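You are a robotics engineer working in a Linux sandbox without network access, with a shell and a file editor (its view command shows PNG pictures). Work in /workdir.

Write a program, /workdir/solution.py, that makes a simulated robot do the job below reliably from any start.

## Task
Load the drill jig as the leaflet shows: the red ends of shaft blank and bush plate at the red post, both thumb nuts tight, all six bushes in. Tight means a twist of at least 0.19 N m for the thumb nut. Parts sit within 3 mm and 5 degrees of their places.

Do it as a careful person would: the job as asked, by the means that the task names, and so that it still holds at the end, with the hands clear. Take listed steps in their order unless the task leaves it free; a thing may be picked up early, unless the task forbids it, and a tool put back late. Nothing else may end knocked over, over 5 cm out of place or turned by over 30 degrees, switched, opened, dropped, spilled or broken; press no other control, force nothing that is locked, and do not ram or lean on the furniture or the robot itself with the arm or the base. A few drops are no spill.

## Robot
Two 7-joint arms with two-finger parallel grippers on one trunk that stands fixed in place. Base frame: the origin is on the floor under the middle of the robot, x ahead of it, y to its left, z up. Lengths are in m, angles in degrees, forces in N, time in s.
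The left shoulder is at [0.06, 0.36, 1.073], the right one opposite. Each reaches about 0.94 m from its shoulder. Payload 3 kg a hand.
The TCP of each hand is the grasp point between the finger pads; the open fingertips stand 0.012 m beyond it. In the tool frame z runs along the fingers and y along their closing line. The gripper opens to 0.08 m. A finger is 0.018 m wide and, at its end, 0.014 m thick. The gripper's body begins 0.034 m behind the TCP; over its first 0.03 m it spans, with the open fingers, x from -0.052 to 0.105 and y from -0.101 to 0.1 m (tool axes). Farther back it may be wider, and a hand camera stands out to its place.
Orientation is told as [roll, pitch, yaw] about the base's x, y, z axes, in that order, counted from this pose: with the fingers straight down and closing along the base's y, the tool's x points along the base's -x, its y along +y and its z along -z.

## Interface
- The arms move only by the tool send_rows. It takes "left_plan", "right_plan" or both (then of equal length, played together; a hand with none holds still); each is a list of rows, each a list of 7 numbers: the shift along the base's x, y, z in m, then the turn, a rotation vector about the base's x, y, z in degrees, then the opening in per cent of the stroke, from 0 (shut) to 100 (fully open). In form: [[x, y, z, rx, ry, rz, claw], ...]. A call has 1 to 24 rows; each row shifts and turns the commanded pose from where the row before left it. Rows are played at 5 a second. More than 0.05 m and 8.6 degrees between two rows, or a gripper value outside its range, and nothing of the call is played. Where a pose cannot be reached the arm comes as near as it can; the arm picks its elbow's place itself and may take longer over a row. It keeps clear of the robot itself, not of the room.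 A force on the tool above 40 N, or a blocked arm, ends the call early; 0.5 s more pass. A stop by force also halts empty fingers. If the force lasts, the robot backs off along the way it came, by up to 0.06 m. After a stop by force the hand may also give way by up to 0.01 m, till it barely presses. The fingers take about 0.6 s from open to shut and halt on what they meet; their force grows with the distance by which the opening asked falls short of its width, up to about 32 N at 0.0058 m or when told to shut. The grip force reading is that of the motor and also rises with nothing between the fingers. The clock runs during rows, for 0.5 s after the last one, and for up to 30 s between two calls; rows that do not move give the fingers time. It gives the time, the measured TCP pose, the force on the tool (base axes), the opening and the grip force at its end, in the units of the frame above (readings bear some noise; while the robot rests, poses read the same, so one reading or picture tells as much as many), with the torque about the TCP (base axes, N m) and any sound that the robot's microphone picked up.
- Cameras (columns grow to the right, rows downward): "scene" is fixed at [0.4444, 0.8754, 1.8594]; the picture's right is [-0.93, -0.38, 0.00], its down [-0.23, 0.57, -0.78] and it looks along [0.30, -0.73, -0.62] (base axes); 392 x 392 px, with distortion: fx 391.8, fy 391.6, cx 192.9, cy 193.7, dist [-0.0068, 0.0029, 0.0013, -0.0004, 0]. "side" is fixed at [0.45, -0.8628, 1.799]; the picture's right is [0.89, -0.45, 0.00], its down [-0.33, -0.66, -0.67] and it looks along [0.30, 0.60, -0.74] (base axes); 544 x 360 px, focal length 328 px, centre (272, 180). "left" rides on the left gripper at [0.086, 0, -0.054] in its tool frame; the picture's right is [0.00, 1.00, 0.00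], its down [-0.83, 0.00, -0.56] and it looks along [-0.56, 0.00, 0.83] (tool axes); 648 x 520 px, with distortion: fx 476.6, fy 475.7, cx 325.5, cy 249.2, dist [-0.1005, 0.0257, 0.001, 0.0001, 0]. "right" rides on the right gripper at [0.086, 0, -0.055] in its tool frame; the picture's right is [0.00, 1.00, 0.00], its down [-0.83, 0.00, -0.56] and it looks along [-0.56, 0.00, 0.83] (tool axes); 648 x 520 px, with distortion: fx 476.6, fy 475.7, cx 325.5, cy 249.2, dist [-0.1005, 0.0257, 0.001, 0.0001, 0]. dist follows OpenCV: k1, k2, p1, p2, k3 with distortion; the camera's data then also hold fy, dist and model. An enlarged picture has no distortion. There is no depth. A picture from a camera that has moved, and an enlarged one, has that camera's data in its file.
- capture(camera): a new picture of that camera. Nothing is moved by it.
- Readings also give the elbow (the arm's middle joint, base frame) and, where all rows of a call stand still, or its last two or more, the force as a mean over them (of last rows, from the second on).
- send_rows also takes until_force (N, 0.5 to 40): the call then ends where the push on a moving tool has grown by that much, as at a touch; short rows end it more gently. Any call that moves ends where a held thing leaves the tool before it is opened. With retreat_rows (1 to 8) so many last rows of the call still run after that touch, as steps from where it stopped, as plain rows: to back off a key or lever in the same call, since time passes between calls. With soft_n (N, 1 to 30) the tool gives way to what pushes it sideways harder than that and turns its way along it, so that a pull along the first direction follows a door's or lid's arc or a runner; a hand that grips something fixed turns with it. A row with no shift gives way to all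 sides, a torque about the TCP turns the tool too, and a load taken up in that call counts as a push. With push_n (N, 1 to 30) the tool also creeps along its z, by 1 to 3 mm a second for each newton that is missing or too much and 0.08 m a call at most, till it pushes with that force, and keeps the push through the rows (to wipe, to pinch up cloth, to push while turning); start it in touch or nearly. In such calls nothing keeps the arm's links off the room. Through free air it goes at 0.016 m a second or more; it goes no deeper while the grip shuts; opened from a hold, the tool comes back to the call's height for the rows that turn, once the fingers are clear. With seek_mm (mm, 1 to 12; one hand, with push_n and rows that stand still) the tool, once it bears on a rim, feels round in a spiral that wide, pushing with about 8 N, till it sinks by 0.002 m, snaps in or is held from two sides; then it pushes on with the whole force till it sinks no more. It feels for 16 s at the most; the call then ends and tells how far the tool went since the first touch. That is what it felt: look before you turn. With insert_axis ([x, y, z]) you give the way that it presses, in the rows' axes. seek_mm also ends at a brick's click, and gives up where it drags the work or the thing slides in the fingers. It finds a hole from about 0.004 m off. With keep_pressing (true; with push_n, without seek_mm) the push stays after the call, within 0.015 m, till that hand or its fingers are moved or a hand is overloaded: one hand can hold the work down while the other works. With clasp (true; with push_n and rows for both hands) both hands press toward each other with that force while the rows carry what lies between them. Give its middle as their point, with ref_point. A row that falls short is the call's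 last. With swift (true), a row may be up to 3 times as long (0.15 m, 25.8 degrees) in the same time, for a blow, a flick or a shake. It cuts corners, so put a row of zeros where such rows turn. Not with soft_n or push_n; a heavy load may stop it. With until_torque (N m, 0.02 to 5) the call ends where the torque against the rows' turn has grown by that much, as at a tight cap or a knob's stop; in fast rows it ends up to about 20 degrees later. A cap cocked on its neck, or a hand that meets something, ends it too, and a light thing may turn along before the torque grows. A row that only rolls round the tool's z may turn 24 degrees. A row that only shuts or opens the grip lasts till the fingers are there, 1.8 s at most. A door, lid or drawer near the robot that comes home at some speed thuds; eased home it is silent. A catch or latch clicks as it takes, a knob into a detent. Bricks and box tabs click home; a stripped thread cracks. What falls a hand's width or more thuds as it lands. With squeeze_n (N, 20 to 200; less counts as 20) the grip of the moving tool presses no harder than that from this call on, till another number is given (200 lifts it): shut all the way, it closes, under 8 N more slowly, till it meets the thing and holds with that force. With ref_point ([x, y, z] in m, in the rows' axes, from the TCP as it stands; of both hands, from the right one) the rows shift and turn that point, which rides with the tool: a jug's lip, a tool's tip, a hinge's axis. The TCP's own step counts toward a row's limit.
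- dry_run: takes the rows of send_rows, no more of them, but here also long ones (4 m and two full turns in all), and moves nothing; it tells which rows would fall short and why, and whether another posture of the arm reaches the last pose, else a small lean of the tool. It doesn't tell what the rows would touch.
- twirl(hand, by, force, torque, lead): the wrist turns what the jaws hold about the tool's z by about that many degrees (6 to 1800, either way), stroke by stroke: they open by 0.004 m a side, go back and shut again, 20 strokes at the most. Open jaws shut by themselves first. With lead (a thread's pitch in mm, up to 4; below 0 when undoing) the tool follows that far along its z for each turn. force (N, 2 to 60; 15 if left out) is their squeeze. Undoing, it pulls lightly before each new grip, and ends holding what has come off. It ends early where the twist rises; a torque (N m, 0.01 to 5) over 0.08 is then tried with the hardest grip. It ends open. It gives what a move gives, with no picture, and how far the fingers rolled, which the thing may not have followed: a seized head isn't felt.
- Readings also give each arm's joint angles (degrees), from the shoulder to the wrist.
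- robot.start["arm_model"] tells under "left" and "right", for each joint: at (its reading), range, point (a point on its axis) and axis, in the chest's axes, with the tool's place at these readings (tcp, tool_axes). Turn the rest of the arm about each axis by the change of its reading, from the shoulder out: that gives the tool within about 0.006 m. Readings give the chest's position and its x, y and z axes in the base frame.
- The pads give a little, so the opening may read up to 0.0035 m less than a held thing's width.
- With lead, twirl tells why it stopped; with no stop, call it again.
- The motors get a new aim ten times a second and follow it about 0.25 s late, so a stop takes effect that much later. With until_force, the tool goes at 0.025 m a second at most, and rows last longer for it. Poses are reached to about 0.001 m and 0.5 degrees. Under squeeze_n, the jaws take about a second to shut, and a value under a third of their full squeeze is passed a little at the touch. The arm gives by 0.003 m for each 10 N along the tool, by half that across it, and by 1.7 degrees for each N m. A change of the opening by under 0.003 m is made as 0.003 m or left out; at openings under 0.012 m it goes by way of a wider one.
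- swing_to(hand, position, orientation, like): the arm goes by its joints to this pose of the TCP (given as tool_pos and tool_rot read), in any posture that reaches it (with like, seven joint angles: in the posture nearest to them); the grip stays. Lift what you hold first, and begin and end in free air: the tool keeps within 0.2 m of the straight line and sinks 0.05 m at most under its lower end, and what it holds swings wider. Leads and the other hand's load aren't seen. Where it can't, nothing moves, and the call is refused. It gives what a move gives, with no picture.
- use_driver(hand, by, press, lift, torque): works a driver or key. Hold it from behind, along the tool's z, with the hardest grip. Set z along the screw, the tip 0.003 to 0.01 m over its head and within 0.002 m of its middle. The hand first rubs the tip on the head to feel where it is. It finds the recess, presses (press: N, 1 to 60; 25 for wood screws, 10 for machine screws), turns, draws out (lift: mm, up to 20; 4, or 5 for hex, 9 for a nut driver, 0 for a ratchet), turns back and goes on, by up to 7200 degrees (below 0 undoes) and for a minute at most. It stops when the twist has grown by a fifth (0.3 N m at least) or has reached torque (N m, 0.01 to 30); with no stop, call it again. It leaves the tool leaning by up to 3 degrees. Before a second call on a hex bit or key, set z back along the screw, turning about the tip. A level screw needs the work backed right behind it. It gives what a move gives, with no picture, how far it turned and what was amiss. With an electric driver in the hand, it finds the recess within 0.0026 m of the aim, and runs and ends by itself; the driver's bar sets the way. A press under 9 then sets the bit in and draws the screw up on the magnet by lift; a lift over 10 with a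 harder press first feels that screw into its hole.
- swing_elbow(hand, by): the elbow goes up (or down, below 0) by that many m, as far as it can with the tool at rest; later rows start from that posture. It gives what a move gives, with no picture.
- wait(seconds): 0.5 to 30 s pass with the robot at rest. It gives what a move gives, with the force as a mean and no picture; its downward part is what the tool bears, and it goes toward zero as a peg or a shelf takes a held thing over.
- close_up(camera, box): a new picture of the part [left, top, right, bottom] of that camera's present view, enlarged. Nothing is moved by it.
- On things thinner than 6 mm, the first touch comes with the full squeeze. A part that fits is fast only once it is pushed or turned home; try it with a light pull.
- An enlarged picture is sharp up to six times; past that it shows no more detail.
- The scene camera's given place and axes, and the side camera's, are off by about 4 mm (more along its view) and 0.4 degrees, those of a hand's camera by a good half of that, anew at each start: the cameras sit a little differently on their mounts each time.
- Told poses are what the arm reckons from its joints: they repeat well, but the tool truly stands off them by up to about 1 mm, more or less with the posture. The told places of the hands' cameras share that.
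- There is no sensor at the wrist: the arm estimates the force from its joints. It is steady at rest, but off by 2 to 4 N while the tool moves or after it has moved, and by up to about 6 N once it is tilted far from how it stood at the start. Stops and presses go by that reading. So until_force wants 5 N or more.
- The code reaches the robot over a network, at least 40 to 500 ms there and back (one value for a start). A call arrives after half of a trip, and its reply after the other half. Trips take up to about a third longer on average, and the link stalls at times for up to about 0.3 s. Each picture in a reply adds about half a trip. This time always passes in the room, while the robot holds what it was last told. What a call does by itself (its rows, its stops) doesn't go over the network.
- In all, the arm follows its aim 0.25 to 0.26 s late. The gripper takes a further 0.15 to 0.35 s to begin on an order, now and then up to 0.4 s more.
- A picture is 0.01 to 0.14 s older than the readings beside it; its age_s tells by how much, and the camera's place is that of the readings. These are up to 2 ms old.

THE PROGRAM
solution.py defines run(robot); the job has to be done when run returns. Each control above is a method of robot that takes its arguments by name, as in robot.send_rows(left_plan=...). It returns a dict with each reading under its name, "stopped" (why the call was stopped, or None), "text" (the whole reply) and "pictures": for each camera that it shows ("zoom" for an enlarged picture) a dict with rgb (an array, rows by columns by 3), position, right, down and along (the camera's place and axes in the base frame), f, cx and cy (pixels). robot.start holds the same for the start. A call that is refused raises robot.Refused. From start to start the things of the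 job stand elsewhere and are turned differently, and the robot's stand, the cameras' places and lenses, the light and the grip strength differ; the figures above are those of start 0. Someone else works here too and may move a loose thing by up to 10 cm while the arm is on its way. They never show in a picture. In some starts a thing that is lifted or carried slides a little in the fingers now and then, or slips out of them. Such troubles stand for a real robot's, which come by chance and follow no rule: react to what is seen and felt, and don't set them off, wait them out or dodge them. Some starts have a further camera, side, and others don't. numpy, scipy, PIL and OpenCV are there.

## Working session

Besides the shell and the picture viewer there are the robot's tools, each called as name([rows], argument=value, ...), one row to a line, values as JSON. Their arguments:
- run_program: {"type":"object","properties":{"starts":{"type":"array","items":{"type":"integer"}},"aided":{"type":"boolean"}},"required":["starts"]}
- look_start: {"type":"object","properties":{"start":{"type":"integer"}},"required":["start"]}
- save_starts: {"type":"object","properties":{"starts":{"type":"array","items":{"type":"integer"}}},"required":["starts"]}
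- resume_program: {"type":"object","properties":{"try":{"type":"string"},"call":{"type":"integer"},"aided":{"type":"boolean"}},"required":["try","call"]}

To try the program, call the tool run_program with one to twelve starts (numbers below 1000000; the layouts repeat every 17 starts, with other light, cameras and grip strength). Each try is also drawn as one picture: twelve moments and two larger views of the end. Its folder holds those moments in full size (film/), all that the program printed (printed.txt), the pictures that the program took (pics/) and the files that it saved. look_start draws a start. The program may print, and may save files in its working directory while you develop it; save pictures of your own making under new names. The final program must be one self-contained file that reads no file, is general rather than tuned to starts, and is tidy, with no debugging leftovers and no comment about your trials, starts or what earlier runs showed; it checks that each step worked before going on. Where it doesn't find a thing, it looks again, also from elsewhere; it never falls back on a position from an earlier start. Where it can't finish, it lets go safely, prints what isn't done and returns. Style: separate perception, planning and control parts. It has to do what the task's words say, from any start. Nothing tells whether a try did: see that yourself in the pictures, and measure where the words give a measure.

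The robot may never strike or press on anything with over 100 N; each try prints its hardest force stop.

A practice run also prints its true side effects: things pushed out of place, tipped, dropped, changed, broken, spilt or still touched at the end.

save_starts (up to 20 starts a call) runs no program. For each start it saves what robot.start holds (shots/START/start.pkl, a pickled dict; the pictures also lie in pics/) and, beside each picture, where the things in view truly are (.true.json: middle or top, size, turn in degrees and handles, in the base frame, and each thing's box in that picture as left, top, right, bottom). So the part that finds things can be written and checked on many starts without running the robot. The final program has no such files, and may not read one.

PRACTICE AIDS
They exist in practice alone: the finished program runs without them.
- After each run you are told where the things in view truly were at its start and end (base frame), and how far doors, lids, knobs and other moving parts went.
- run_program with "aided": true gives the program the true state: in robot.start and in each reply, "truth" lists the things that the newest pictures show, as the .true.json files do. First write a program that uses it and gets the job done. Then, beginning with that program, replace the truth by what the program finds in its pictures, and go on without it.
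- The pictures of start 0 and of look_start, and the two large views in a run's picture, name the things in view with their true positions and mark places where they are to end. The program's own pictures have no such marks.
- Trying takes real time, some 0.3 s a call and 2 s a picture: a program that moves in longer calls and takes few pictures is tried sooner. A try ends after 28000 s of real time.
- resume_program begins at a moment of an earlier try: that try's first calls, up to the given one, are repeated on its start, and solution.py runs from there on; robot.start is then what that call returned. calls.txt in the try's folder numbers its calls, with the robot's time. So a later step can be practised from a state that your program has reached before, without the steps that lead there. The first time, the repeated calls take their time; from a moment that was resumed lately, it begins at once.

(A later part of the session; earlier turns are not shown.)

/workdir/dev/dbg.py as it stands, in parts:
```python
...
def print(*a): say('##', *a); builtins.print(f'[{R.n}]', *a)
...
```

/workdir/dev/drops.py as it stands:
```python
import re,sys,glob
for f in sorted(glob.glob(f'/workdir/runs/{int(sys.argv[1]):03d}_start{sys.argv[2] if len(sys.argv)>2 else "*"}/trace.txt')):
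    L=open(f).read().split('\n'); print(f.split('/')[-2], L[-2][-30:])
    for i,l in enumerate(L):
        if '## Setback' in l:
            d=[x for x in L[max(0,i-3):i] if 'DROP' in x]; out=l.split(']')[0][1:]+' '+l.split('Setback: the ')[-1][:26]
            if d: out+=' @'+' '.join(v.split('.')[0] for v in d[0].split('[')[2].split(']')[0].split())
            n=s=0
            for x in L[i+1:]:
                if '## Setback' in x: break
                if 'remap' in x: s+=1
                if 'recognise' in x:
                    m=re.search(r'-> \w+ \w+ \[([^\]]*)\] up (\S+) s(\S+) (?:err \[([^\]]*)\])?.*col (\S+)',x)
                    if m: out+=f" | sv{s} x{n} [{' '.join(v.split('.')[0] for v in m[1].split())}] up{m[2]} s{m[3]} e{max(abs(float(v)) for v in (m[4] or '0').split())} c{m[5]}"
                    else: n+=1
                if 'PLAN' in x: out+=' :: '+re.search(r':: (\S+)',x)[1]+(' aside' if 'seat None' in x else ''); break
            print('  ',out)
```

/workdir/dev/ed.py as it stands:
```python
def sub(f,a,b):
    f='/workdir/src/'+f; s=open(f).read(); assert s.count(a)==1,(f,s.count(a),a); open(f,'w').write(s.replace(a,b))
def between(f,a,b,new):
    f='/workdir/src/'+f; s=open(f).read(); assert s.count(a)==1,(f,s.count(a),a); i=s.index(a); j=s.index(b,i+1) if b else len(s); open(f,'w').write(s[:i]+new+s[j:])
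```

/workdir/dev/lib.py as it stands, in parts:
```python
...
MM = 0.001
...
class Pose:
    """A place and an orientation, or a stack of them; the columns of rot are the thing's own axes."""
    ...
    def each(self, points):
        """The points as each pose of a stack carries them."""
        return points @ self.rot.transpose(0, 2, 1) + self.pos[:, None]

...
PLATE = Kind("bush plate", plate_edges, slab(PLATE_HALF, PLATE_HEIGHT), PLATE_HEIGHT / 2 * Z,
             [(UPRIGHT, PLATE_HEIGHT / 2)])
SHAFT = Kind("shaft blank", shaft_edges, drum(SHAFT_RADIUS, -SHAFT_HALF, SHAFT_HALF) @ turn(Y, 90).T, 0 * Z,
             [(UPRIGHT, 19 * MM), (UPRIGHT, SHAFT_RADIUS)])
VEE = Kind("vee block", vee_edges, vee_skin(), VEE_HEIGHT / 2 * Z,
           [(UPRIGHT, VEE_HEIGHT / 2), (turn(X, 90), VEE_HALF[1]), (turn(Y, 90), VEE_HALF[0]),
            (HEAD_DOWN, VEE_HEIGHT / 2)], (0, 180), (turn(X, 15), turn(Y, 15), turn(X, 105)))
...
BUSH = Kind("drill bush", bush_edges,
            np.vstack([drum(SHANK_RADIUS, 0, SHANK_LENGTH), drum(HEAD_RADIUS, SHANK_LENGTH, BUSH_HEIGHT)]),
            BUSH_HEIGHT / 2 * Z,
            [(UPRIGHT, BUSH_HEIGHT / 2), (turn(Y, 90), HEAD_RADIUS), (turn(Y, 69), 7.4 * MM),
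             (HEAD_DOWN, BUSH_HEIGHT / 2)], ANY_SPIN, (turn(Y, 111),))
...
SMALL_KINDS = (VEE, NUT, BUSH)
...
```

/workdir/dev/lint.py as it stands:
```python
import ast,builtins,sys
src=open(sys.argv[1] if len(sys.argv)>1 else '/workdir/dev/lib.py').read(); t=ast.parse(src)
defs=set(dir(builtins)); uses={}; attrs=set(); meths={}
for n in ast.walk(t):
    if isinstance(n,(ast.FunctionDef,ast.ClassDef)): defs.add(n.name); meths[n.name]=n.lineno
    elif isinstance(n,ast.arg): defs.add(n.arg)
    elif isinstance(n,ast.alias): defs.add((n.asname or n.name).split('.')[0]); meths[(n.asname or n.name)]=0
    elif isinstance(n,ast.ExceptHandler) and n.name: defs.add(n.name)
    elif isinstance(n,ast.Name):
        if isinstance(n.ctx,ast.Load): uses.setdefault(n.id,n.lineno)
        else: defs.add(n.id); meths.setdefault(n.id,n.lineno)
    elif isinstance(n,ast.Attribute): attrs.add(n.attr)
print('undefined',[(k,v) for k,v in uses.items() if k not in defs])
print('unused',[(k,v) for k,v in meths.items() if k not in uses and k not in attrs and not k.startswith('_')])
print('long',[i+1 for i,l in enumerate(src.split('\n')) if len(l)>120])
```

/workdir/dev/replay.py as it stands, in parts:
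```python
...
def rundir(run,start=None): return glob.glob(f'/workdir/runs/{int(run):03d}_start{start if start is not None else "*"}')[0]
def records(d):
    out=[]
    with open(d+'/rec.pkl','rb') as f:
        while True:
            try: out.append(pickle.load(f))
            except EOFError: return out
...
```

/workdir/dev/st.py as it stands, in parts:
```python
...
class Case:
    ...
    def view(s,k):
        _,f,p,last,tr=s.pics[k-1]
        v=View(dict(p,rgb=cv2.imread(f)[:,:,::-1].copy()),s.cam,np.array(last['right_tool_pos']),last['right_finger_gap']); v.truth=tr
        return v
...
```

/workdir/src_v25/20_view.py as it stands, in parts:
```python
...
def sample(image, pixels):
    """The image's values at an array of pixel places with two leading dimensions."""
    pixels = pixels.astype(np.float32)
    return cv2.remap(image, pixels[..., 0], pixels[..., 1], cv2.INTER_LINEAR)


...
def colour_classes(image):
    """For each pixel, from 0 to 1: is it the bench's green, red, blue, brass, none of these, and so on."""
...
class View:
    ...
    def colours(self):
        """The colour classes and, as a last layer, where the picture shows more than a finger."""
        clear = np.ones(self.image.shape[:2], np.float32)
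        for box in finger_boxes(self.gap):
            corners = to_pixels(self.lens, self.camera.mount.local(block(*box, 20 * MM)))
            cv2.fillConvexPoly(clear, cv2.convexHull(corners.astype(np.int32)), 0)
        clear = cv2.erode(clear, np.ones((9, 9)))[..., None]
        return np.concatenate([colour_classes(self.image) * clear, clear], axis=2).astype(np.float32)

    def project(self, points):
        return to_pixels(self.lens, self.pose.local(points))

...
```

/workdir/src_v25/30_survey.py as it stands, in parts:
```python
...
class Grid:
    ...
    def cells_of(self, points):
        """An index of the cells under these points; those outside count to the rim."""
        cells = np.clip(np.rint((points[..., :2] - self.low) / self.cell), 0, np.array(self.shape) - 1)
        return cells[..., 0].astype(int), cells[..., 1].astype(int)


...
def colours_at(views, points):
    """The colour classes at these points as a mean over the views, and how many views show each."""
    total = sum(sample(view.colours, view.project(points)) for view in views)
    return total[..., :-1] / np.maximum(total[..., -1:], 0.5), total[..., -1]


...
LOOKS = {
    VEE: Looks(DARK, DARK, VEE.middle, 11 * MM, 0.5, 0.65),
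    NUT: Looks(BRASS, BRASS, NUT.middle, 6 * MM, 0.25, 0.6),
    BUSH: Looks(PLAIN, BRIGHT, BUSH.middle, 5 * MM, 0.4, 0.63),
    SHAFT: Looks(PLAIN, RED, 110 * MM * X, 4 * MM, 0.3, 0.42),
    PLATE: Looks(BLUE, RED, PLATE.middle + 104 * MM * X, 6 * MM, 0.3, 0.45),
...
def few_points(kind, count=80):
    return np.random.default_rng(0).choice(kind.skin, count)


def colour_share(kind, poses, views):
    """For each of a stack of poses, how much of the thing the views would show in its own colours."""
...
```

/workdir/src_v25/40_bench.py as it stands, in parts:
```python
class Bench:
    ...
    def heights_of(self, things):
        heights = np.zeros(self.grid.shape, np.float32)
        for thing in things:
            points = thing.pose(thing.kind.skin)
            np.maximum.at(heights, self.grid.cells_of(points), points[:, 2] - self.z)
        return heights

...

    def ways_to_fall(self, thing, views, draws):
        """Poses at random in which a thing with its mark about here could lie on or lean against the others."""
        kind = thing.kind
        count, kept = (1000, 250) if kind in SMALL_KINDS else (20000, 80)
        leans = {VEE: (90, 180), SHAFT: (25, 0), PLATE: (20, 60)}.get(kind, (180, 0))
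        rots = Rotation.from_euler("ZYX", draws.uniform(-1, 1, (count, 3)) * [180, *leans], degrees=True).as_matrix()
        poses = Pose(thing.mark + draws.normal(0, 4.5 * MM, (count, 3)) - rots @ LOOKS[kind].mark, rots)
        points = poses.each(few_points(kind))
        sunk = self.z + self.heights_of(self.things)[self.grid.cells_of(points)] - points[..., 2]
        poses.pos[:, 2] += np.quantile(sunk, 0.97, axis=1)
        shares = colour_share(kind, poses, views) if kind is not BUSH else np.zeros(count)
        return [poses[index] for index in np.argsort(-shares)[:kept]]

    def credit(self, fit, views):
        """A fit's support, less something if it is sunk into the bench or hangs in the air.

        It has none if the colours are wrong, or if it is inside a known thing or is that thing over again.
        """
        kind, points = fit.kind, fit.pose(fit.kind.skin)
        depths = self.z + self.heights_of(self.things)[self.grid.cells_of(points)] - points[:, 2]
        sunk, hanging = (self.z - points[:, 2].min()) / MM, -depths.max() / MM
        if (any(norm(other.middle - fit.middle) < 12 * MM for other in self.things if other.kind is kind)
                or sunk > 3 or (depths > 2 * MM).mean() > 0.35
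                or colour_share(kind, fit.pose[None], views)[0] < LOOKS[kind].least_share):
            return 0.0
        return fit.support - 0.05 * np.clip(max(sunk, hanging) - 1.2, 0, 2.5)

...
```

```bash
cd /workdir/dev; python3 - <<'E'
from ed import *
between('40_bench.py','    def ways_to_fall(','    def credit(','''    def falls(self, thing, draws, count=1000):
        """A stack of poses at random in which a thing with its mark about here lies on or leans against the others."""
        kind = thing.kind
        leans = {VEE: (90, 180), SHAFT: (25, 0), PLATE: (20, 60)}.get(kind, (180, 0))
        rots = Rotation.from_euler("ZYX", draws.uniform(-1, 1, (count, 3)) * [180, *leans], degrees=True).as_matrix()
        poses = Pose(thing.mark + draws.normal(0, 4.5 * MM, (count, 3)) - rots @ LOOKS[kind].mark, rots)
        points = poses.each(few_points(kind))
        sunk = self.z + self.heights_of(self.things)[self.grid.cells_of(points)] - points[..., 2]
        poses.pos[:, 2] += np.quantile(sunk, 0.97, axis=1)
        return poses

    def ways_to_fall(self, thing, views, draws):
        """Of many falls, those whose colours suit the views best; a bush's plain colour tells nothing."""
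        kind, found = thing.kind, []
        stacks, kept = (1, 250) if kind in SMALL_KINDS else (20, 80)
        for _ in range(stacks):
            poses = self.falls(thing, draws)
            found += zip(colour_share(kind, poses, views) * (kind is not BUSH), poses)
        return [pose for _, pose in sorted(found, key=lambda fall: -fall[0])[:kept]]

''')
sub('20_view.py','''        """The colour classes and, as a last layer, where the picture shows more than a finger."""''','''        """The colour classes and, as a last layer, where the picture shows more than a finger; from 0 to 255."""''')
sub('20_view.py','return np.concatenate([colour_classes(self.image) * clear, clear], axis=2).astype(np.float32)','return np.rint(255 * np.concatenate([colour_classes(self.image) * clear, clear], axis=2)).astype(np.uint8)')
sub('30_survey.py','total = sum(sample(view.colours, view.project(points)) for view in views)','total = sum(sample(view.colours, view.project(points)).astype(np.float32) for view in views) / 255')
E
cat ed.py; cd ..; grep -n "\.colours" src/*.py; grep -n "def credit" -B3 src/40_bench.py; python3 build.py dev/dbg.py; cd dev; timeout 500 python3 mem.py 28 59 95 | head -40
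```

```text
def sub(f,a,b):
    f='/workdir/src/'+f; s=open(f).read(); assert s.count(a)==1,(f,s.count(a),a); open(f,'w').write(s.replace(a,b))
def between(f,a,b,new):
    f='/workdir/src/'+f; s=open(f).read(); assert s.count(a)==1,(f,s.count(a),a); i=s.index(a); j=s.index(b,i+1) if b else len(s); open(f,'w').write(s[:i]+new+s[j:])
src/30_survey.py:38:    total = sum(sample(view.colours, view.project(points)).astype(np.float32) for view in views) / 255
127-            found += zip(colour_share(kind, poses, views) * (kind is not BUSH), poses)
128-        return [pose for _, pose in sorted(found, key=lambda fall: -fall[0])[:kept]]
129-
130:    def credit(self, fit, views):
import (95, 95)
replay (104, 104)
[31] (219, 247) 10s locate_jig [ 623.1 -280.1  801.3] [-90.   0.   0.] mount [1.3 0.8 2.7] (7s)
[31] (237, 247) 17s remap 13 views (6s)
[35] (261, 261) 18s recognise vee block guess [ 489.1 -526.1  816.3] -> vee block [ 488.2 -525.6  815.9] up 1.
[41] (261, 261) 18s recognise vee block guess [ 633.1 -508.1  816.3] -> vee block [ 633.8 -508.3  816.1] up 1.
[41] (240, 261) 51s recognise shaft blank guess [ 475.1 -168.1  820.3] -> shaft blank [ 475.1 -280.1  819.7] u
[41] (240, 261) 55s recognise bush plate guess [ 549.1 -368.1  807.3] -> bush plate [ 548.8 -262.9  806.8] up 
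[45] (264, 264) 55s recognise thumb nut guess [ 495.1 -462.1  808.3] -> thumb nut [ 493.2 -462.7  808.5] up 1.
[49] (264, 264) 56s recognise thumb nut guess [475.1 -22.1 808.3] -> thumb nut [474.8 -21.  808.7] up 1.00 s0.
[53] (264, 264) 56s recognise drill bush guess [545.1  -8.1 811.3] -> drill bush [543.8  -8.8 811.6] up 1.00 s
[57] (264, 264) 57s recognise drill bush guess [643.1 -24.1 811.3] -> drill bush [644.3 -24.  810.8] up 1.00 s
[61] (264, 264) 57s recognise drill bush guess [ 597.1 -110.1  811.3] -> drill bush [ 598.2 -111.   811. ] up 
[65] (264, 264) 57s recognise drill bush guess [ 633.1 -108.1  811.3] -> drill bush [ 633.3 -108.2  810.9] up 
[69] (264, 264) 58s recognise drill bush guess [671.1 -96.1 811.3] -> drill bush [670.7 -96.9 811. ] up 1.00 s
[73] (264, 264) 58s recognise drill bush guess [687.1 -58.1 811.3] -> drill bush [686.9 -58.2 811.8] up 1.00 s
[73] (211, 264) 89s PLAN drill bush [ 633.3 -108.2  810.9] up 1.00 s0.98 err [ 1.3 -0.2  0.9] tilt 0 yaw 8.0 :
[75] (211, 264) 89s again 1 drill bush [ 632.5 -107.4  811.2] up 1.00 s0.93 err [0.5 0.6 1.2] tilt 0 yaw 8.0
[84] (211, 264) 89s take gap 14.9 hold [ 6.4  0.  28.2] [ 136.3  -17.3 -164. ] joints [ 29.9  28.1  -3.1 115.1
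[89] (211, 264) 89s set_down [ 561.1 -550.1  801.3] [0. 0. 0.] 
[93] (211, 264) 89s recognise drill bush guess [ 561.1 -550.1  811.3] -> drill bush [ 560.8 -551.3  811.2] up 
[93] (211, 264) 91s PLAN vee block [ 633.8 -508.3  816.1] up 1.00 s0.95 err [ 0.8 -0.3  1.1] tilt 0 yaw 151.0 
[95] (211, 264) 91s again 1 vee block [ 633.4 -508.9  816.1] up 1.00 s0.98 err [ 0.4 -0.9  1.1] tilt 0 yaw 151
end of record (211, 264)
```

```bash
cd /workdir/dev; python3 lint.py; (timeout 560 python3 mem.py 28 66 | grep -v "again\|correction\|fit_held\|take gap\|insert off\|is_seated\|twirl\|twist\|send_rows" | awk 'NR%4==0 || /Setback|end|diverg/' | cut -c1-110 | tail -14) & 
for r in 22 23 24 25 26 28; do python3 drops.py $r 2>/dev/null | grep "shaft\|plate" | grep -v "no room" | sed "s/^/$r/" | cut -c1-170; done; wait
```

```text
undefined []
unused []
long []
22   124 p45 254s shaft blank slipped out of @564 -228 922 | sv1 x0 [555 -221 830] up0.98 s0.49 e1.6 c0.87 :: c2.4
22   198 p67 407s bush plate slipped out of  @573 -229 897 | sv1 x0 [573 -229 862] up1.00 s0.70 e1.0 c0.49 :: c0.1
22   244 p83 508s bush plate slipped out of  @572 -229 884 | sv1 x0 [573 -229 849] up1.00 s0.66 e1.3 c0.47 :: c0.5
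22   178 p67 378s shaft blank slipped out of @490 -233 921 | sv1 x0 [480 -232 817] up0.99 s0.70 e0.4 c0.86 :: c4.9
22   219 p82 474s shaft blank slipped out of @530 -229 922 | sv1 x0 [504 -222 814] up0.99 s0.58 e0.7 c0.83 :: c6.6
22   140 p48 310s shaft blank slipped out of @534 -229 921 | sv1 x0 [524 -230 819] up1.00 s0.66 e0.5 c0.84 :: c5.5
22   175 p64 360s shaft blank slipped out of @423 -280 885 | sv1 x0 [424 -280 819] up1.00 s0.75 e0.5 c0.82 :: c3.6
22   237 p83 495s bush plate slipped out of  @497 -267 923 | sv1 x0 [498 -267 806] up1.00 s0.95 e0.8 c0.58 :: c4.3
22   284 p99 611s bush plate slipped out of  @572 -280 913 | sv1 x0 [572 -280 849] up1.00 s0.88 e0.9 c0.53 :: c0.5
23   149 p53 447s shaft blank slipped out of @667 -277 921 | sv1 x0 [655 -272 819] up1.00 s0.62 e0.5 c0.84 :: c6.2
23   182 p61 417s bush plate slipped out of  @671 -279 913 | sv1 x0 [671 -279 849] up1.00 s0.89 e0.4 c0.48 :: c0.5
23   262 p75 791s bush plate slipped out of  @671 -229 924 | sv1 x0 [671 -230 849] up1.00 s0.87 e0.2 c0.51 :: c0.5
23   297 p97 736s shaft blank slipped out of @482 -281 920 | sv1 x0 [474 -281 819] up1.00 s0.68 e0.6 c0.82 :: c3.6
23   363 p117 890s bush plate slipped out of  @621 -280 913 | sv1 x0 [622 -280 849] up1.00 s0.89 e0.2 c0.48 :: c0.5
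23   328 p128 948s shaft blank slipped out of @525 -229 921 | sv1 x0 [523 -231 819] up1.00 s0.66 e0.2 c0.71 :: c4.0
23   370 p143 1030s shaft blank slipped out of @629 -226 920 | sv1 x1 [620 -215 819] up1.00 s0.54 e0.8 c0.76 :: c6.6
23   433 p162 1156s bush plate slipped out of  @593 -217 922 | sv1 x0 [587 -216 806] up1.00 s0.70 e0.3 c0.49 :: c1.9
23   478 p177 1266s bush plate slipped out of  @608 -219 923 | sv1 x0 [587 -216 805] up1.00 s0.70 e0.4 c0.45 :: c1.9
23   169 p67 383s shaft blank slipped out of @537 -279 920 | sv1 x0 [517 -253 816] up0.99 s0.53 e0.4 c0.92 :: c6.6
23   210 p82 478s shaft blank slipped out of @524 -255 919 | sv1 x1 [513 -254 816] up0.99 s0.44 e0.5 c0.87 :: c6.6
25   461 p174 1436s shaft blank slipped out of | sv1 x1 [574 -228 819] up1.00 s0.59 e1.1 c0.74 :: c4.3
28   129 p45 280s shaft blank slipped out of | sv1 x1 [553 -287 817] up1.00 s0.58 e1.1 c0.85 :: c3.6
[72] (266, 266) 72s recognise drill bush guess [ 582.4 -121.8  809.5] -> drill bush [ 583.5 -122.3  809.8] up 
[129] (234, 266) 86s ## Setback: the shaft blank slipped out of the fingers.
[129] Setback: the shaft blank slipped out of the fingers.
[161] (237, 316) 126s recognise shaft blank guess [ 652.4 -303.8  825.5] -> shaft blank [ 553.3 -287.   817.9]
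[244] (237, 316) 127s screw_down True 
[315] (237, 316) 128s PLAN drill bush [503.1 -81.8 809.9] up 1.00 s0.85 err [ 0.1  0.2 -0.1] tilt 0 yaw 38.0 :
[397] (237, 316) 141s set_down [476.4   2.2 799.5] [0. 0. 0.] 
[418] (256, 316) 194s set_down [484.5   6.8 803.3] [ 30. -69.   0.] 
[435] (255, 316) 197s ## Setback: the drill bush slipped out of the fingers.
[435] Setback: the drill bush slipped out of the fingers.
[469] (262, 316) 258s PLAN drill bush [461.2  -7.  809.9] up -1.00 s0.81 err [ 0.2  0.  -0.1] tilt 180 yaw -29
[506] (269, 316) 297s set_down [ 493.1 -135.8  803.3] [ 60. -69.   0.] 
[533] The jig is loaded.
[533] (269, 316) 299s end, cpu 299
```

```bash
cd /workdir/dev; cat p4.py; for r in 22 23 24 25 26 28; do python3 drops.py $r 2>/dev/null | grep "bush sl\|bush was\|nut sl\|nut was\|vee block sl\|block was" | grep -v "plate" | sed "s/^/$r/" ; done > alldrops.txt; wc -l alldrops.txt; grep -vc "::" alldrops.txt; grep -v "::" alldrops.txt | cut -c1-170; grep -o ":: c[0-9.]*" alldrops.txt | sed 's/:: c//' | sort -n | tail -22 | tr '\n' ' '
```

```text
"""p4.py kind n seed: chains from random rests at random places"""
from p2 import *
def loaded(s,n):
    b=bench(s+17)
    for step in STEPS[:n]:
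        for th,seat in zip(b.loose(step.kind),step.seats): th.pose=b.jig.pose@seat; th.seated=True
    return b
def settle(kind,pose):
    a=angle_between(pose.axis(2),Z)
    if not any(abs(a-angle_between(s[:,2],Z))<2 for s in kind.slants): return pose
    rot,h=kind.rests[0] if a<45 else kind.rests[1]
    u=pose.axis(2); rot=shortest_turn(u,Z if a<45 else u*[1,1,0])@pose.rot; m=pose(kind.middle)
    return Pose(np.array([m[0],m[1],ZZ+h])-rot@kind.middle,rot)
def chain(b,step,th):
    out=[]
    for k in range(5):
        t0=time.time(); t=Planner(b,R,th).next_move(step,step.seats)
        if t is None: return out+['NONE']
        out.append('%s%.0f>%.0f(%.0fs)'%('' if t.grip.firm else 'p',t.cost,angle_between(t.target.axis(2),Z),time.time()-t0))
        if t.seat: return out+['ok']
        th.pose=settle(step.kind,t.target)
    return out+['LOOP']
if __name__=='__main__':
  n={'v':0,'n':3,'b':4}[sys.argv[1]]; step=STEPS[n]; kind=step.kind; rng=np.random.default_rng(int(sys.argv[3]))
  print(hand_rot(0,-45)[2,0])
  for i in range(int(sys.argv[2])):
    s=rng.integers(17); b=loaded(s,n); ZZ=b.z; th=b.loose(kind)[0]; rest=kind.rests[1+i%(len(kind.rests)-1)]
    H=grown(b.heights(th),1*MM); J=b.jig.pose.pos
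    while True:
        p=J+[rng.uniform(-.17,.07),rng.uniform(-.26,.26),0]; rot=turn(Z,rng.uniform(0,360))@rest[0]
        th.pose=Pose(np.array([*p[:2],b.z+rest[1]])-rot@kind.middle,rot)
        if H[b.grid.cells_of(th.pose(kind.skin))].max()<2*MM and b.area[b.grid.cells_of(p)]: break
    print(s,np.round((p-J)*1000)[:2],'tilt %.0f'%angle_between(rot[:,2],Z),*chain(b,step,th),flush=True)
129 alldrops.txt
4
23   596 p158 1994s drill bush slipped out of  @641 -82 924 | sv0 x0 [649 -85 808] up-0.14 s0.89 e80.8 c1.00
25   166 p60 477s vee block slipped out of t | sv1 x2 [678 -188 822] up-0.01 s0.92 e1.2 c0.75
25   1180 p350 3575s drill bush was thrown. @671 -71 908 | sv1 x21 [741 -374 814] up0.07 s0.87 e72.8 c0.62
26   638 p158 1780s drill bush was thrown. @597 -93 993 | sv1 x3 [676 -66 807] up0.02 s0.93 e0.4 c0.91
23.6 23.6 23.7 23.9 23.9 25.9 25.9 25.9 26.1 26.7 26.8 27.2 27.4 27.4 29.5 32.0 37.2 38.1 38.8 45.7 46.6 50.8 
```

```bash
cd /workdir/dev; python3 - <<'E'
from replay import *
for s in (59,60,61,62,64,65,66,68,72):
    rec=records(rundir(28,s)); tw=[(i,k,d) for i,(n,k,d) in enumerate(rec) if n=='twirl']
    print(s,'grip max %.0f'%max(d.get('right_finger_force',0) for n,k,d in rec), 'torque %.2f'%tw[0][1]['torque'],[round(d['fingers rolled']) for i,k,d in tw], len(rec)-1)
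print(tw[-1][2]['text'][:700])
rec=records(rundir(28,59)); 
for i,(n,k,d) in enumerate(rec):
    if d.get('truth') and i>230 and i<330: print(i,[(t['yaw'],round(t['centre'][2],4)) for t in d['truth'] if t['name']=='thumb nut'])
E
grep -n "twirl\|twist\|screw_down" ../runs/028_start59/trace.txt | cut -c1-220
```

```text
59 grip max 24 torque 0.23 [1040, 950, 172, 2, 1040, 940, 172, 17] 426
60 grip max 40 torque 0.30 [1060, 920, 204, 17, 1060, 940, 231, 1] 401
61 grip max 42 torque 0.30 [1050, 920, 204, 22, 1040, 940, 224, 2] 395
62 grip max 33 torque 0.30 [1090, 940, 146, 61, 1, 1060, 940, 172, 21] 454
64 grip max 31 torque 0.30 [1100, 940, 304, 323, 31, 1060, 940, 172, 500, 2, 61, 95, 2] 525
65 grip max 45 torque 0.30 [1070, 940, 182, 2, 1040, 940, 172, 0] 490
66 grip max 38 torque 0.30 [1070, 940, 172, 22, 1040, 940, 172, 2] 533
68 grip max 21 torque 0.21 [1090, 940, 136, 22, 1040, 940, 214, 261, 473, 801, 61, 264, 278, 801, 2, 0] 488
72 grip max 24 torque 0.23 [1060, 940, 172, 28, 1030, 940, 224, 22] 460
t: 877.0
left_tool_pos: [0.3802, 0.4498, 1.1998]
left_tool_rot: [0.0, -0.1, 0.1]
left_contact_force: [0.4, -0.3, -0.5]
left_mean force: [0.48, -0.28, -0.52]
left_wrist_torque: [0.03, 0.26, -0.04]
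left_finger_gap: 0.08
left_finger_force: 0.1
left_joint angles: [4.2, -42.9, -14.1, 137.0, -9.5, 84.9, -5.3]
left_elbow: [-0.094, 0.3911, 1.359]
right_tool_pos: [0.6723, -0.0967, 0.8735]
right_tool_rot: [0.0, 0.0, -54.8]
right_contact_force: [-0.3, -1.5, 0.3]
right_mean force: [-0.3, -1.57, 0.39]
right_wrist_torque: [0.02, 0.1, -0.03]
right_finger_gap: 0.0398
right_finger_force: 0.1
right_joint angles: [29.2, 34.3, -6.6, 100.0, 5.1, 46.1, 75.0]
right_elbow: [0.2791, -0.248, 1.2879]
chest position: [
231 [(136.0, 0.807), (-111.0, 0.862)]
232 [(136.0, 0.807), (-111.0, 0.862)]
233 [(136.0, 0.807), (-111.0, 0.862)]
234 [(136.0, 0.807), (-111.0, 0.862)]
235 [(136.0, 0.807), (-111.0, 0.862)]
236 [(136.0, 0.807), (-111.0, 0.862)]
237 [(136.0, 0.807), (-111.0, 0.862)]
238 [(136.0, 0.807), (-111.0, 0.862)]
239 [(136.0, 0.807), (-111.0, 0.862)]
240 [(136.0, 0.807), (-111.0, 0.862)]
241 [(136.0, 0.807), (-111.0, 0.862)]
242 [(136.0, 0.807), (-111.0, 0.862)]
243 [(136.0, 0.807), (-111.0, 0.862)]
244 [(136.0, 0.837), (-111.0, 0.862)]
245 [(136.0, 0.889), (-111.0, 0.862)]
246 [(136.0, 0.889), (-111.0, 0.862)]
247 [(136.0, 0.877), (-111.0, 0.862)]
248 [(136.0, 0.877), (-111.0, 0.862)]
249 [(136.0, 0.877), (-111.0, 0.862)]
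250 [(136.0, 0.877), (-111.0, 0.862)]
251 [(136.0, 0.878), (-111.0, 0.862)]
252 [(136.0, 0.874), (-111.0, 0.862)]
253 [(136.0, 0.87), (-111.0, 0.862)]
254 [(174.0, 0.866), (-111.0, 0.862)]
255 [(174.0, 0.866), (-111.0, 0.862)]
256 [(174.0, 0.866), (-111.0, 0.862)]
257 [(174.0, 0.866), (-111.0, 0.862)]
258 [(174.0, 0.866), (-111.0, 0.862)]
259 [(-45.0, 0.863), (-111.0, 0.862)]
260 [(-45.0, 0.863), (-111.0, 0.862)]
261 [(-45.0, 0.863), (-111.0, 0.862)]
262 [(-45.0, 0.863), (-111.0, 0.862)]
263 [(-45.0, 0.863), (-111.0, 0.862)]
264 [(-45.0, 0.863), (-111.0, 0.862)]
265 [(115.0, 0.862), (-111.0, 0.862)]
266 [(115.0, 0.862), (-111.0, 0.862)]
267 [(115.0, 0.862), (-111.0, 0.862)]
268 [(115.0, 0.862), (-111.0, 0.862)]
269 [(115.0, 0.862), (-111.0, 0.862)]
270 [(115.0, 0.862), (-111.0, 0.862)]
271 [(115.0, 0.862), (-111.0, 0.862)]
272 [(114.0, 0.862), (-111.0, 0.862)]
273 [(114.0, 0.862), (-111.0, 0.862)]
274 [(114.0, 0.862), (-111.0, 0.862)]
275 [(114.0, 0.862), (-111.0, 0.862)]
276 [(114.0, 0.862), (-111.0, 0.862)]
277 [(114.0, 0.862), (-111.0, 0.862)]
278 [(114.0, 0.862), (-111.0, 0.862)]
279 [(114.0, 0.862), (-111.0, 0.862)]
280 [(114.0, 0.862), (-111.0, 0.862)]
281 [(114.0, 0.862), (-111.0, 0.862)]
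282 [(114.0, 0.862), (-111.0, 0.862)]
283 [(114.0, 0.862), (-111.0, 0.862)]
284 [(114.0, 0.862), (-111.0, 0.862)]
285 [(114.0, 0.862), (-111.0, 0.862)]
286 [(114.0, 0.862), (-111.0, 0.862)]
287 [(114.0, 0.862), (-111.0, 0.862)]
288 [(114.0, 0.862), (-111.0, 0.862)]
289 [(114.0, 0.862), (-111.0, 0.862)]
290 [(114.0, 0.862), (-111.0, 0.862)]
291 [(114.0, 0.862), (-111.0, 0.862)]
292 [(114.0, 0.862), (-111.0, 0.862)]
293 [(114.0, 0.862), (-111.0, 0.862)]
294 [(114.0, 0.862), (-111.0, 0.862)]
295 [(114.0, 0.862), (-111.0, 0.862)]
296 [(114.0, 0.862), (-111.0, 0.862)]
297 [(114.0, 0.862), (-111.0, 0.862)]
298 [(114.0, 0.862), (-111.0, 0.862)]
299 [(114.0, 0.862), (-111.0, 0.862)]
300 [(114.0, 0.862), (-111.0, 0.862)]
301 [(114.0, 0.862), (-111.0, 0.862)]
302 [(114.0, 0.862), (-111.0, 0.862)]
303 [(114.0, 0.862), (-111.0, 0.862)]
304 [(114.0, 0.862), (-111.0, 0.862)]
305 [(114.0, 0.862), (-111.0, 0.862)]
306 [(114.0, 0.862), (-111.0, 0.862)]
307 [(114.0, 0.862), (-111.0, 0.862)]
308 [(114.0, 0.862), (-111.0, 0.862)]
309 [(114.0, 0.862), (-111.0, 0.862)]
310 [(114.0, 0.862), (-111.0, 0.862)]
311 [(114.0, 0.862), (-111.0, 0.862)]
312 [(114.0, 0.862), (-111.0, 0.862)]
313 [(114.0, 0.862), (-111.0, 0.862)]
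314 [(114.0, 0.862), (-111.0, 0.862)]
315 [(114.0, 0.862), (-111.0, 0.862)]
316 [(114.0, 0.862), (-111.0, 0.862)]
317 [(114.0, 0.862), (-111.0, 0.862)]
318 [(114.0, 0.862), (-111.0, 0.862)]
319 [(114.0, 0.862), (-111.0, 0.862)]
320 [(114.0, 0.862), (-111.0, 0.862)]
321 [(114.0, 0.862), (-111.0, 0.862)]
322 [(114.0, 0.862), (-111.0, 0.862)]
323 [(114.0, 0.862), (-111.0, 0.862)]
324 [(114.0, 0.862), (-111.0, 0.862)]
325 [(114.0, 0.862), (-111.0, 0.862)]
326 [(114.0, 0.862), (-111.0, 0.862)]
327 [(114.0, 0.862), (-111.0, 0.862)]
328 [(114.0, 0.862), (-111.0, 0.862)]
329 [(114.0, 0.862), (-111.0, 0.862)]
60:[205 p58 466s] twirl {'hand': 'right', 'by': 1500, 'force': 40, 'torque': 0.227, 'lead': 1.25} fingers rolled: 1040.0 | strokes: 7 z 878.1
61:[211 p58 535s] twirl {'hand': 'right', 'by': 1500, 'force': 40, 'torque': 0.227, 'lead': 1.25} fingers rolled: 950.0 | strokes: 6 z 871.8
62:[216 p58 564s] twirl {'hand': 'right', 'by': 1500, 'force': 40, 'torque': 0.227, 'lead': 1.25} fingers rolled: 172.0 | strokes: 3 | stopped: the twist at the wrist rose to the torque asked for z 873.1
63:[223 p58 579s] twist (-100,) z 872.3 gap 24.9 
64:[230 p58 598s] twirl {'hand': 'right', 'by': 1500, 'force': 40, 'torque': 0.227, 'lead': 1.25} fingers rolled: 2.0 | strokes: 2 | stopped: the twist at the wrist rose to the torque asked for z 874.9
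65:[231 p58 599s] screw_down True 
75:[254 p62 699s] twirl {'hand': 'right', 'by': 1500, 'force': 40, 'torque': 0.23500000000000001, 'lead': 1.25} fingers rolled: 1040.0 | strokes: 7 z 877.4
76:[259 p62 766s] twirl {'hand': 'right', 'by': 1500, 'force': 40, 'torque': 0.23500000000000001, 'lead': 1.25} fingers rolled: 940.0 | strokes: 6 z 870.6
77:[265 p62 798s] twirl {'hand': 'right', 'by': 1500, 'force': 40, 'torque': 0.23500000000000001, 'lead': 1.25} fingers rolled: 172.0 | strokes: 3 | stopped: the twist at the wrist rose to the torque asked for z 873.4
78:[272 p62 813s] twist (-100,) z 871.7 gap 25.3 
79:[279 p62 832s] twirl {'hand': 'right', 'by': 1500, 'force': 40, 'torque': 0.23500000000000001, 'lead': 1.25} fingers rolled: 17.0 | strokes: 2 | stopped: the twist at the wrist rose to the torque asked for z 873.9
80:[280 p62 833s] screw_down True 
```

```bash
cd /workdir/dev; python3 - <<'E'
from replay import *
def show(run,s):
    rec=records(rundir(run,s)); prev=None; print('==',s)
    for i,(n,k,d) in enumerate(rec):
        tw=n=='send_rows' and abs(k.get('right_plan',[[0]*7])[0][5]+100/24)<1e-6
        if n=='twirl' or tw:
            nuts=[(t['yaw'],round(t['centre'][2]*1000,1)) for t in d.get('truth',[]) if t['name']=='thumb nut' and abs(t['centre'][1]-d['right_tool_pos'][1])<0.01]
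            print(i,'twist' if tw else 'twirl %4d %s'%(d['fingers rolled'],'T' if 'torque asked' in d['text'] else '-'),'tz %.2f -> %.2f'%(prev['right_wrist_torque'][2],d['right_wrist_torque'][2]),'grip %.1f'%d['right_finger_force'],'z %.1f'%(d['right_tool_pos'][2]*1000),nuts,'F',d['right_contact_force'])
        if 'right_wrist_torque' in d: prev=d
show(28,68); show(28,72); show(28,64)
E
```

```text
== 68
226 twirl 1090 - tz 0.20 -> 0.17 grip 0.2 z 875.5 [(-115.0, 866.0)] F [0.5, 0.1, 0.1]
233 twirl  940 - tz 0.03 -> 0.03 grip 0.1 z 869.9 [(24.0, 863.0)] F [-0.5, -0.5, 0.0]
236 twirl  136 T tz -0.03 -> -0.03 grip 0.1 z 872.6 [(-121.0, 862.0)] F [-0.1, -0.6, 0.0]
239 twist tz -0.09 -> 0.22 grip 20.2 z 870.5 [(-122.0, 862.0)] F [-1.6, -2.6, 0.9]
243 twirl   22 T tz 0.12 -> 0.14 grip 0.1 z 873.1 [(-122.0, 862.0)] F [-0.2, -0.2, 0.1]
269 twirl 1040 - tz 0.19 -> 0.14 grip 0.0 z 875.0 [(54.0, 866.0)] F [0.2, -0.4, 0.4]
272 twirl  940 - tz 0.10 -> -0.11 grip 0.1 z 870.3 [(-157.0, 863.0)] F [-0.2, -0.5, 0.1]
279 twirl  214 T tz 0.05 -> -0.11 grip 0.0 z 872.3 [(-2.0, 862.0)] F [0.1, 0.0, 0.4]
284 twist tz 0.07 -> 0.15 grip 20.4 z 870.3 [(-3.0, 862.0)] F [1.0, -1.4, 0.3]
289 twirl  261 T tz 0.03 -> 0.03 grip 0.1 z 872.6 [(-5.0, 862.0)] F [0.1, -0.8, -0.3]
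292 twist tz 0.10 -> 0.11 grip 19.9 z 870.2 [(-6.0, 862.0)] F [2.7, -0.1, 0.6]
296 twirl  473 T tz 0.08 -> 0.04 grip 0.0 z 873.3 [(-8.0, 862.0)] F [-0.3, 0.3, 0.5]
299 twist tz 0.10 -> 0.21 grip 20.0 z 870.3 [(-9.0, 862.0)] F [-1.4, -0.6, 0.8]
305 twirl  801 - tz -0.06 -> -0.04 grip 0.1 z 873.8 [(-10.0, 862.0)] F [0.4, -0.2, 1.2]
312 twirl   61 T tz 0.00 -> 0.06 grip 0.1 z 872.5 [(-11.0, 862.0)] F [0.3, -0.1, 0.6]
315 twist tz -0.12 -> 0.09 grip 20.0 z 870.2 [(-11.0, 862.0)] F [-0.8, -0.7, 0.2]
318 twirl  264 T tz -0.06 -> 0.01 grip 0.0 z 873.3 [(-11.0, 862.0)] F [0.8, 0.0, 0.2]
322 twist tz -0.04 -> 0.09 grip 19.7 z 870.2 [(-12.0, 862.0)] F [-2.2, -0.1, 2.0]
325 twirl  278 T tz 0.10 -> 0.06 grip 0.1 z 874.4 [(-12.0, 862.0)] F [0.2, 0.2, 0.4]
328 twist tz -0.08 -> 0.13 grip 20.2 z 869.9 [(-12.0, 862.0)] F [-0.7, -0.2, 0.4]
334 twirl  801 - tz -0.12 -> -0.03 grip 0.1 z 876.6 [(-13.0, 862.0)] F [-0.3, 0.4, 0.1]
338 twirl    2 T tz 0.02 -> -0.01 grip 0.0 z 872.8 [(-13.0, 862.0)] F [0.3, 0.6, 0.9]
342 twist tz -0.07 -> 0.06 grip 19.9 z 870.9 [(-13.0, 862.0)] F [0.2, -1.6, 3.2]
349 twirl    0 T tz -0.08 -> -0.03 grip 0.1 z 873.1 [(-13.0, 862.0)] F [0.6, 0.0, 0.5]
== 72
190 twirl 1060 - tz 0.04 -> -0.09 grip 0.1 z 877.3 [(-85.0, 866.0)] F [-0.2, 1.6, 0.1]
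197 twirl  940 - tz 0.15 -> 0.07 grip 0.1 z 869.9 [(56.0, 863.0)] F [1.1, -0.5, 1.7]
200 twirl  172 T tz -0.19 -> -0.04 grip 0.1 z 872.7 [(-126.0, 862.0)] F [-0.7, -1.0, -0.8]
206 twist tz -0.16 -> 0.37 grip 23.0 z 870.8 [(-127.0, 862.0)] F [-0.2, -3.5, -0.8]
210 twirl   28 T tz -0.01 -> 0.15 grip 0.0 z 873.8 [(-128.0, 862.0)] F [0.9, -0.1, 1.3]
232 twirl 1030 - tz 0.12 -> 0.17 grip 0.0 z 875.4 [(-26.0, 866.0)] F [1.6, 0.2, -1.9]
236 twirl  940 - tz 0.05 -> 0.02 grip 0.0 z 869.8 [(116.0, 863.0)] F [0.0, -1.5, 1.4]
242 twirl  224 T tz 0.12 -> -0.04 grip 0.1 z 872.7 [(-96.0, 862.0)] F [-0.2, 0.6, 1.3]
248 twist tz 0.04 -> 0.33 grip 23.3 z 870.6 [(-97.0, 862.0)] F [2.2, 0.3, 0.4]
252 twirl   22 T tz -0.03 -> -0.03 grip 0.1 z 873.5 [(-98.0, 862.0)] F [-0.3, -1.5, 0.3]
== 64
196 twirl 1100 - tz 0.00 -> -0.10 grip 0.0 z 877.2 [(115.0, 866.0)] F [0.8, 0.9, -1.9]
200 twirl  940 - tz -0.20 -> -0.15 grip 0.0 z 870.3 [(-101.0, 863.0)] F [-0.6, 0.8, 0.3]
203 twirl  304 T tz -0.09 -> 0.09 grip 0.0 z 874.0 [(112.0, 862.0)] F [0.0, 1.2, 0.6]
206 twist tz -0.02 -> 0.27 grip 30.2 z 871.2 [(111.0, 862.0)] F [-2.1, -2.3, -0.7]
213 twirl  323 T tz -0.10 -> -0.13 grip 0.1 z 874.8 [(109.0, 862.0)] F [1.0, 0.1, 0.5]
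216 twist tz -0.11 -> 0.26 grip 29.7 z 870.8 [(109.0, 862.0)] F [1.0, -0.1, 0.2]
223 twirl   31 T tz 0.00 -> -0.20 grip 0.1 z 873.4 [(109.0, 862.0)] F [-0.9, 0.6, 0.1]
246 twirl 1060 - tz 0.02 -> -0.14 grip 0.0 z 879.3 [(-95.0, 866.0)] F [0.9, 0.8, -0.7]
250 twirl  940 - tz -0.07 -> -0.02 grip 0.0 z 870.9 [(46.0, 863.0)] F [0.5, 0.4, 0.8]
256 twirl  172 T tz -0.01 -> -0.11 grip 0.0 z 873.3 [(-134.0, 862.0)] F [0.4, -0.7, -0.2]
263 twist tz -0.05 -> 0.17 grip 30.0 z 871.6 [(-135.0, 862.0)] F [0.7, 0.7, 0.1]
268 twirl  500 - tz -0.01 -> -0.18 grip 0.2 z 874.8 [(-138.0, 862.0)] F [0.1, -0.6, -0.6]
270 twirl    2 T tz -0.15 -> -0.12 grip 0.0 z 873.9 [(-138.0, 862.0)] F [0.3, -0.4, -0.3]
276 twist tz -0.04 -> 0.04 grip 30.0 z 871.9 [(-139.0, 862.0)] F [-1.0, -0.6, -0.4]
282 twirl   61 T tz 0.01 -> 0.00 grip 0.0 z 874.0 [(-139.0, 862.0)] F [0.6, 0.2, -0.7]
285 twist tz -0.31 -> -0.01 grip 30.6 z 871.6 [(-140.0, 862.0)] F [3.1, 3.5, -1.1]
289 twirl   95 T tz -0.14 -> -0.13 grip 0.0 z 873.5 [(-140.0, 862.0)] F [1.6, -0.3, -0.3]
296 twist tz -0.06 -> 0.17 grip 30.3 z 872.0 [(-141.0, 862.0)] F [3.2, 2.1, 0.6]
302 twirl    2 T tz 0.05 -> -0.08 grip 0.1 z 873.8 [(-141.0, 862.0)] F [-1.6, 0.8, -0.4]
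```

```bash
cd /workdir; cp solution.py dev/sol_dbg_keep.py; cat > solution.py <<'E'
import numpy as np
def run(robot):
    def go(rows,claw,**k):
        return robot.send_rows(right_plan=[[*r,claw] for r in rows],**k)
    S=[0]*6
    def show(tag,d): print(tag,'pos',np.round(np.array(d['right_tool_pos'])*1000,1),'yaw',d['right_tool_rot'][2],'F',d.get('right_mean force',d['right_contact_force']),'T',d['right_wrist_torque'],'g',d['right_finger_force'],d['right_finger_gap'],(d['stopped'] or '')[:40])
    d=go([S]*3,45); show('open',d)
    z=d['right_tool_pos'][2]
    d=go([[0,0,0.8705-z,0,0,0],S,S],45)
    yaw=np.radians(d['right_tool_rot'][2]); ex=np.array([np.cos(yaw),np.sin(yaw),0])
    for name,way in (('x',ex),('up',np.array([0,0,1.]))):
        for grip in (45,0):
            d=go([S]*5,grip); F0=np.array(d['right_mean force']); out=[]
            for k in range(7 if name=='up' else 5):
                d=go([[*(way*0.0012),0,0,0]],grip); out.append(round(float((np.array(d['right_contact_force'])-F0)@way),1))
            print(name,'claw',grip,'grip',d['right_finger_force'],out)
            go([S]*4,45); go([[*(-way*0.0012*len(out)),0,0,0],S],45)
    for grip in (45,0):
        for rep in range(2):
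            for th in (0.1,0.15,0.2,0.25,0.3,0.4):
                go([[0,0,0,0,0,4],S],45); d=go([[0,0,0,0,0,-4],S],45)
                a=go([S]*4,grip); d=go([[0,0,0,0,0,-1.5]]*12,grip,until_torque=th)
                print('claw',grip,'th',th,'turned %.1f'%(d['right_tool_rot'][2]-a['right_tool_rot'][2]),'stop' if d['stopped'] else '-',a['right_wrist_torque'][2],d['right_wrist_torque'][2],[t['yaw'] for t in d.get('truth',[]) if t['name']=='thumb nut'])
                go([S]*4,45); t=a['right_tool_rot'][2]-d['right_tool_rot'][2]
                go([[0,0,0,0,0,t/4]]*4+[S],45)
E
```

```text
(no output)
```

resume_program(try="028_start68", call=349, aided=true)

```text
start 68: the program ran to its end; ended at 1610 s after 182 calls; force stops 0; side effects: none; picture: runs/029_start68/film.png
truly, at the start (base frame, m): vee block middle [0.543, -0.488, 0.815], turned -9.0 degrees; vee block middle [0.632, -0.508, 0.815], turned -13.0 degrees; shaft blank middle [0.474, -0.23, 0.819], turned 90.0 degrees; bush plate middle [0.541, -0.266, 0.806], turned -85.0 degrees; drill bush middle [0.534, 0.01, 0.815], turned -90.0 degrees; drill bush middle [0.489, -0.054, 0.81], turned 127.0 degrees; drill bush middle [0.609, 0.091, 0.81], turned 49.0 degrees; drill bush middle [0.57, -0.026, 0.815], turned -90.0 degrees; drill bush middle [0.662, -0.018, 0.81], turned 115.0 degrees; drill bush middle [0.697, -0.103, 0.81], turned 103.0 degrees; thumb nut middle [0.444, -0.014, 0.807], turned 17.0 degrees; thumb nut middle [0.467, -0.471, 0.807], turned -99.0 degrees; blue plug middle [0.521, 0.121, 0.806], turned -180.0 degrees; yellow plug middle [0.55, 0.126, 0.806], turned -180.0 degrees; red plug middle [0.494, 0.126, 0.806], turned 0.0 degrees; green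 plug middle [0.463, 0.121, 0.806], turned -180.0 degrees
truly, at the end (base frame, m): vee block middle [0.622, -0.168, 0.825], turned -90.0 degrees; vee block middle [0.622, -0.284, 0.825], turned 90.0 degrees; shaft blank middle [0.622, -0.229, 0.838], turned -90.0 degrees; bush plate middle [0.622, -0.23, 0.849], turned -90.0 degrees; drill bush middle [0.534, 0.01, 0.815], turned -90.0 degrees; drill bush middle [0.489, -0.054, 0.81], turned 127.0 degrees; drill bush middle [0.609, 0.091, 0.81], turned 49.0 degrees; drill bush middle [0.57, -0.026, 0.815], turned -90.0 degrees; drill bush middle [0.662, -0.018, 0.81], turned 115.0 degrees; drill bush middle [0.697, -0.103, 0.81], turned 103.0 degrees; thumb nut middle [0.622, -0.096, 0.862], turned -14.0 degrees; thumb nut middle [0.622, -0.364, 0.862], turned -122.0 degrees; reject crate middle [0.82, -0.09, 0.837], turned -90.0 degrees; yellow plug middle [0.55, 0.126, 0.806], turned -180.0 degrees; blue plug middle [0.521, 0.121, 0.806], turned -180.0 degrees; red plug middle [0.494, 0.126, 0.806], turned 0.0 degrees
truly, parts that move: idle roller turns from 0 (shut) to 360 (open) degrees: 0 at the start, 0 to 0 on the way, 0 at the end; power key of the roller stand slides from 0 (shut) to 2 (open) mm: -0 at the start, -0 to -0 on the way, -0 at the end; driven roller turns from 0 (shut) to 360 (open) degrees: 0 at the start, 0 to 0 on the way, 0 at the end
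open pos [621.9 -96.6 872.8] yaw -30.0 F [0.73, 0.02, 0.58] T [0.01, 0.01, -0.02] g 0.0 0.0359 
x claw 45 grip 0.0 [-0.7, -1.0, -1.6, -0.8, -1.0]
x claw 0 grip 20.4 [-3.1, -6.6, -9.0, -9.6, -14.3]
up claw 45 grip 0.1 [-0.6, -0.5, -0.8, -0.5, -0.3, -1.0, -1.3]
up claw 0 grip 20.1 [-1.5, -4.4, -8.8, -12.0, -14.6, -11.8, -12.9]
claw 45 th 0.1 turned -18.1 stop 0.02 0.16 [-13.0, -122.0]
claw 45 th 0.15 turned -18.2 - -0.03 -0.03 [-13.0, -122.0]
claw 45 th 0.2 turned -18.0 - -0.03 0.02 [-13.0, -122.0]
claw 45 th 0.25 turned -17.7 - -0.01 0.12 [-13.0, -122.0]
claw 45 th 0.3 turned -17.9 - 0.0 0.01 [-13.0, -122.0]
claw 45 th 0.4 turned -18.1 - -0.04 -0.09 [-13.0, -122.0]
claw 45 th 0.1 turned -17.8 - 0.0 -0.01 [-13.0, -122.0]
claw 45 th 0.15 turned -17.9 - -0.04 0.03 [-13.0, -122.0]
claw 45 th 0.2 turned -7.7 stop -0.07 0.15 [-13.0, -122.0]
claw 45 th 0.25 turned -18.0 - -0.01 0.02 [-13.0, -122.0]
claw 45 th 0.3 turned -18.1 - 0.09 0.04 [-13.0, -122.0]
claw 45 th 0.4 turned -18.6 - 0.09 0.01 [-13.0, -122.0]
claw 0 th 0.1 turned -0.2 stop 0.04 0.01 [-13.0, -122.0]
claw 0 th 0.15 turned -0.2 stop -0.03 -0.03 [-13.0, -122.0]
claw 0 th 0.2 turned -0.7 stop -0.05 -0.06 [-13.0, -122.0]
claw 0 th 0.25 turned -0.9 stop -0.11 0.0 [-13.0, -122.0]
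claw 0 th 0.3 turned -17.7 - 0.11 0.12 [-13.0, -122.0]
claw 0 th 0.4 turned -17.7 - -0.01 0.13 [-13.0, -122.0]
claw 0 th 0.1 turned -0.6 stop 0.16 -0.05 [-13.0, -122.0]
claw 0 th 0.15 turned -1.1 stop 0.12 -0.02 [-13.0, -122.0]
claw 0 th 0.2 turned -17.6 - 0.21 0.06 [-14.0, -122.0]
claw 0 th 0.25 turned -1.5 stop 0.05 -0.08 [-14.0, -122.0]
claw 0 th 0.3 turned -1.5 stop -0.06 -0.04 [-14.0, -122.0]
claw 0 th 0.4 turned -11.0 stop 0.01 0.02 [-14.0, -122.0]
```

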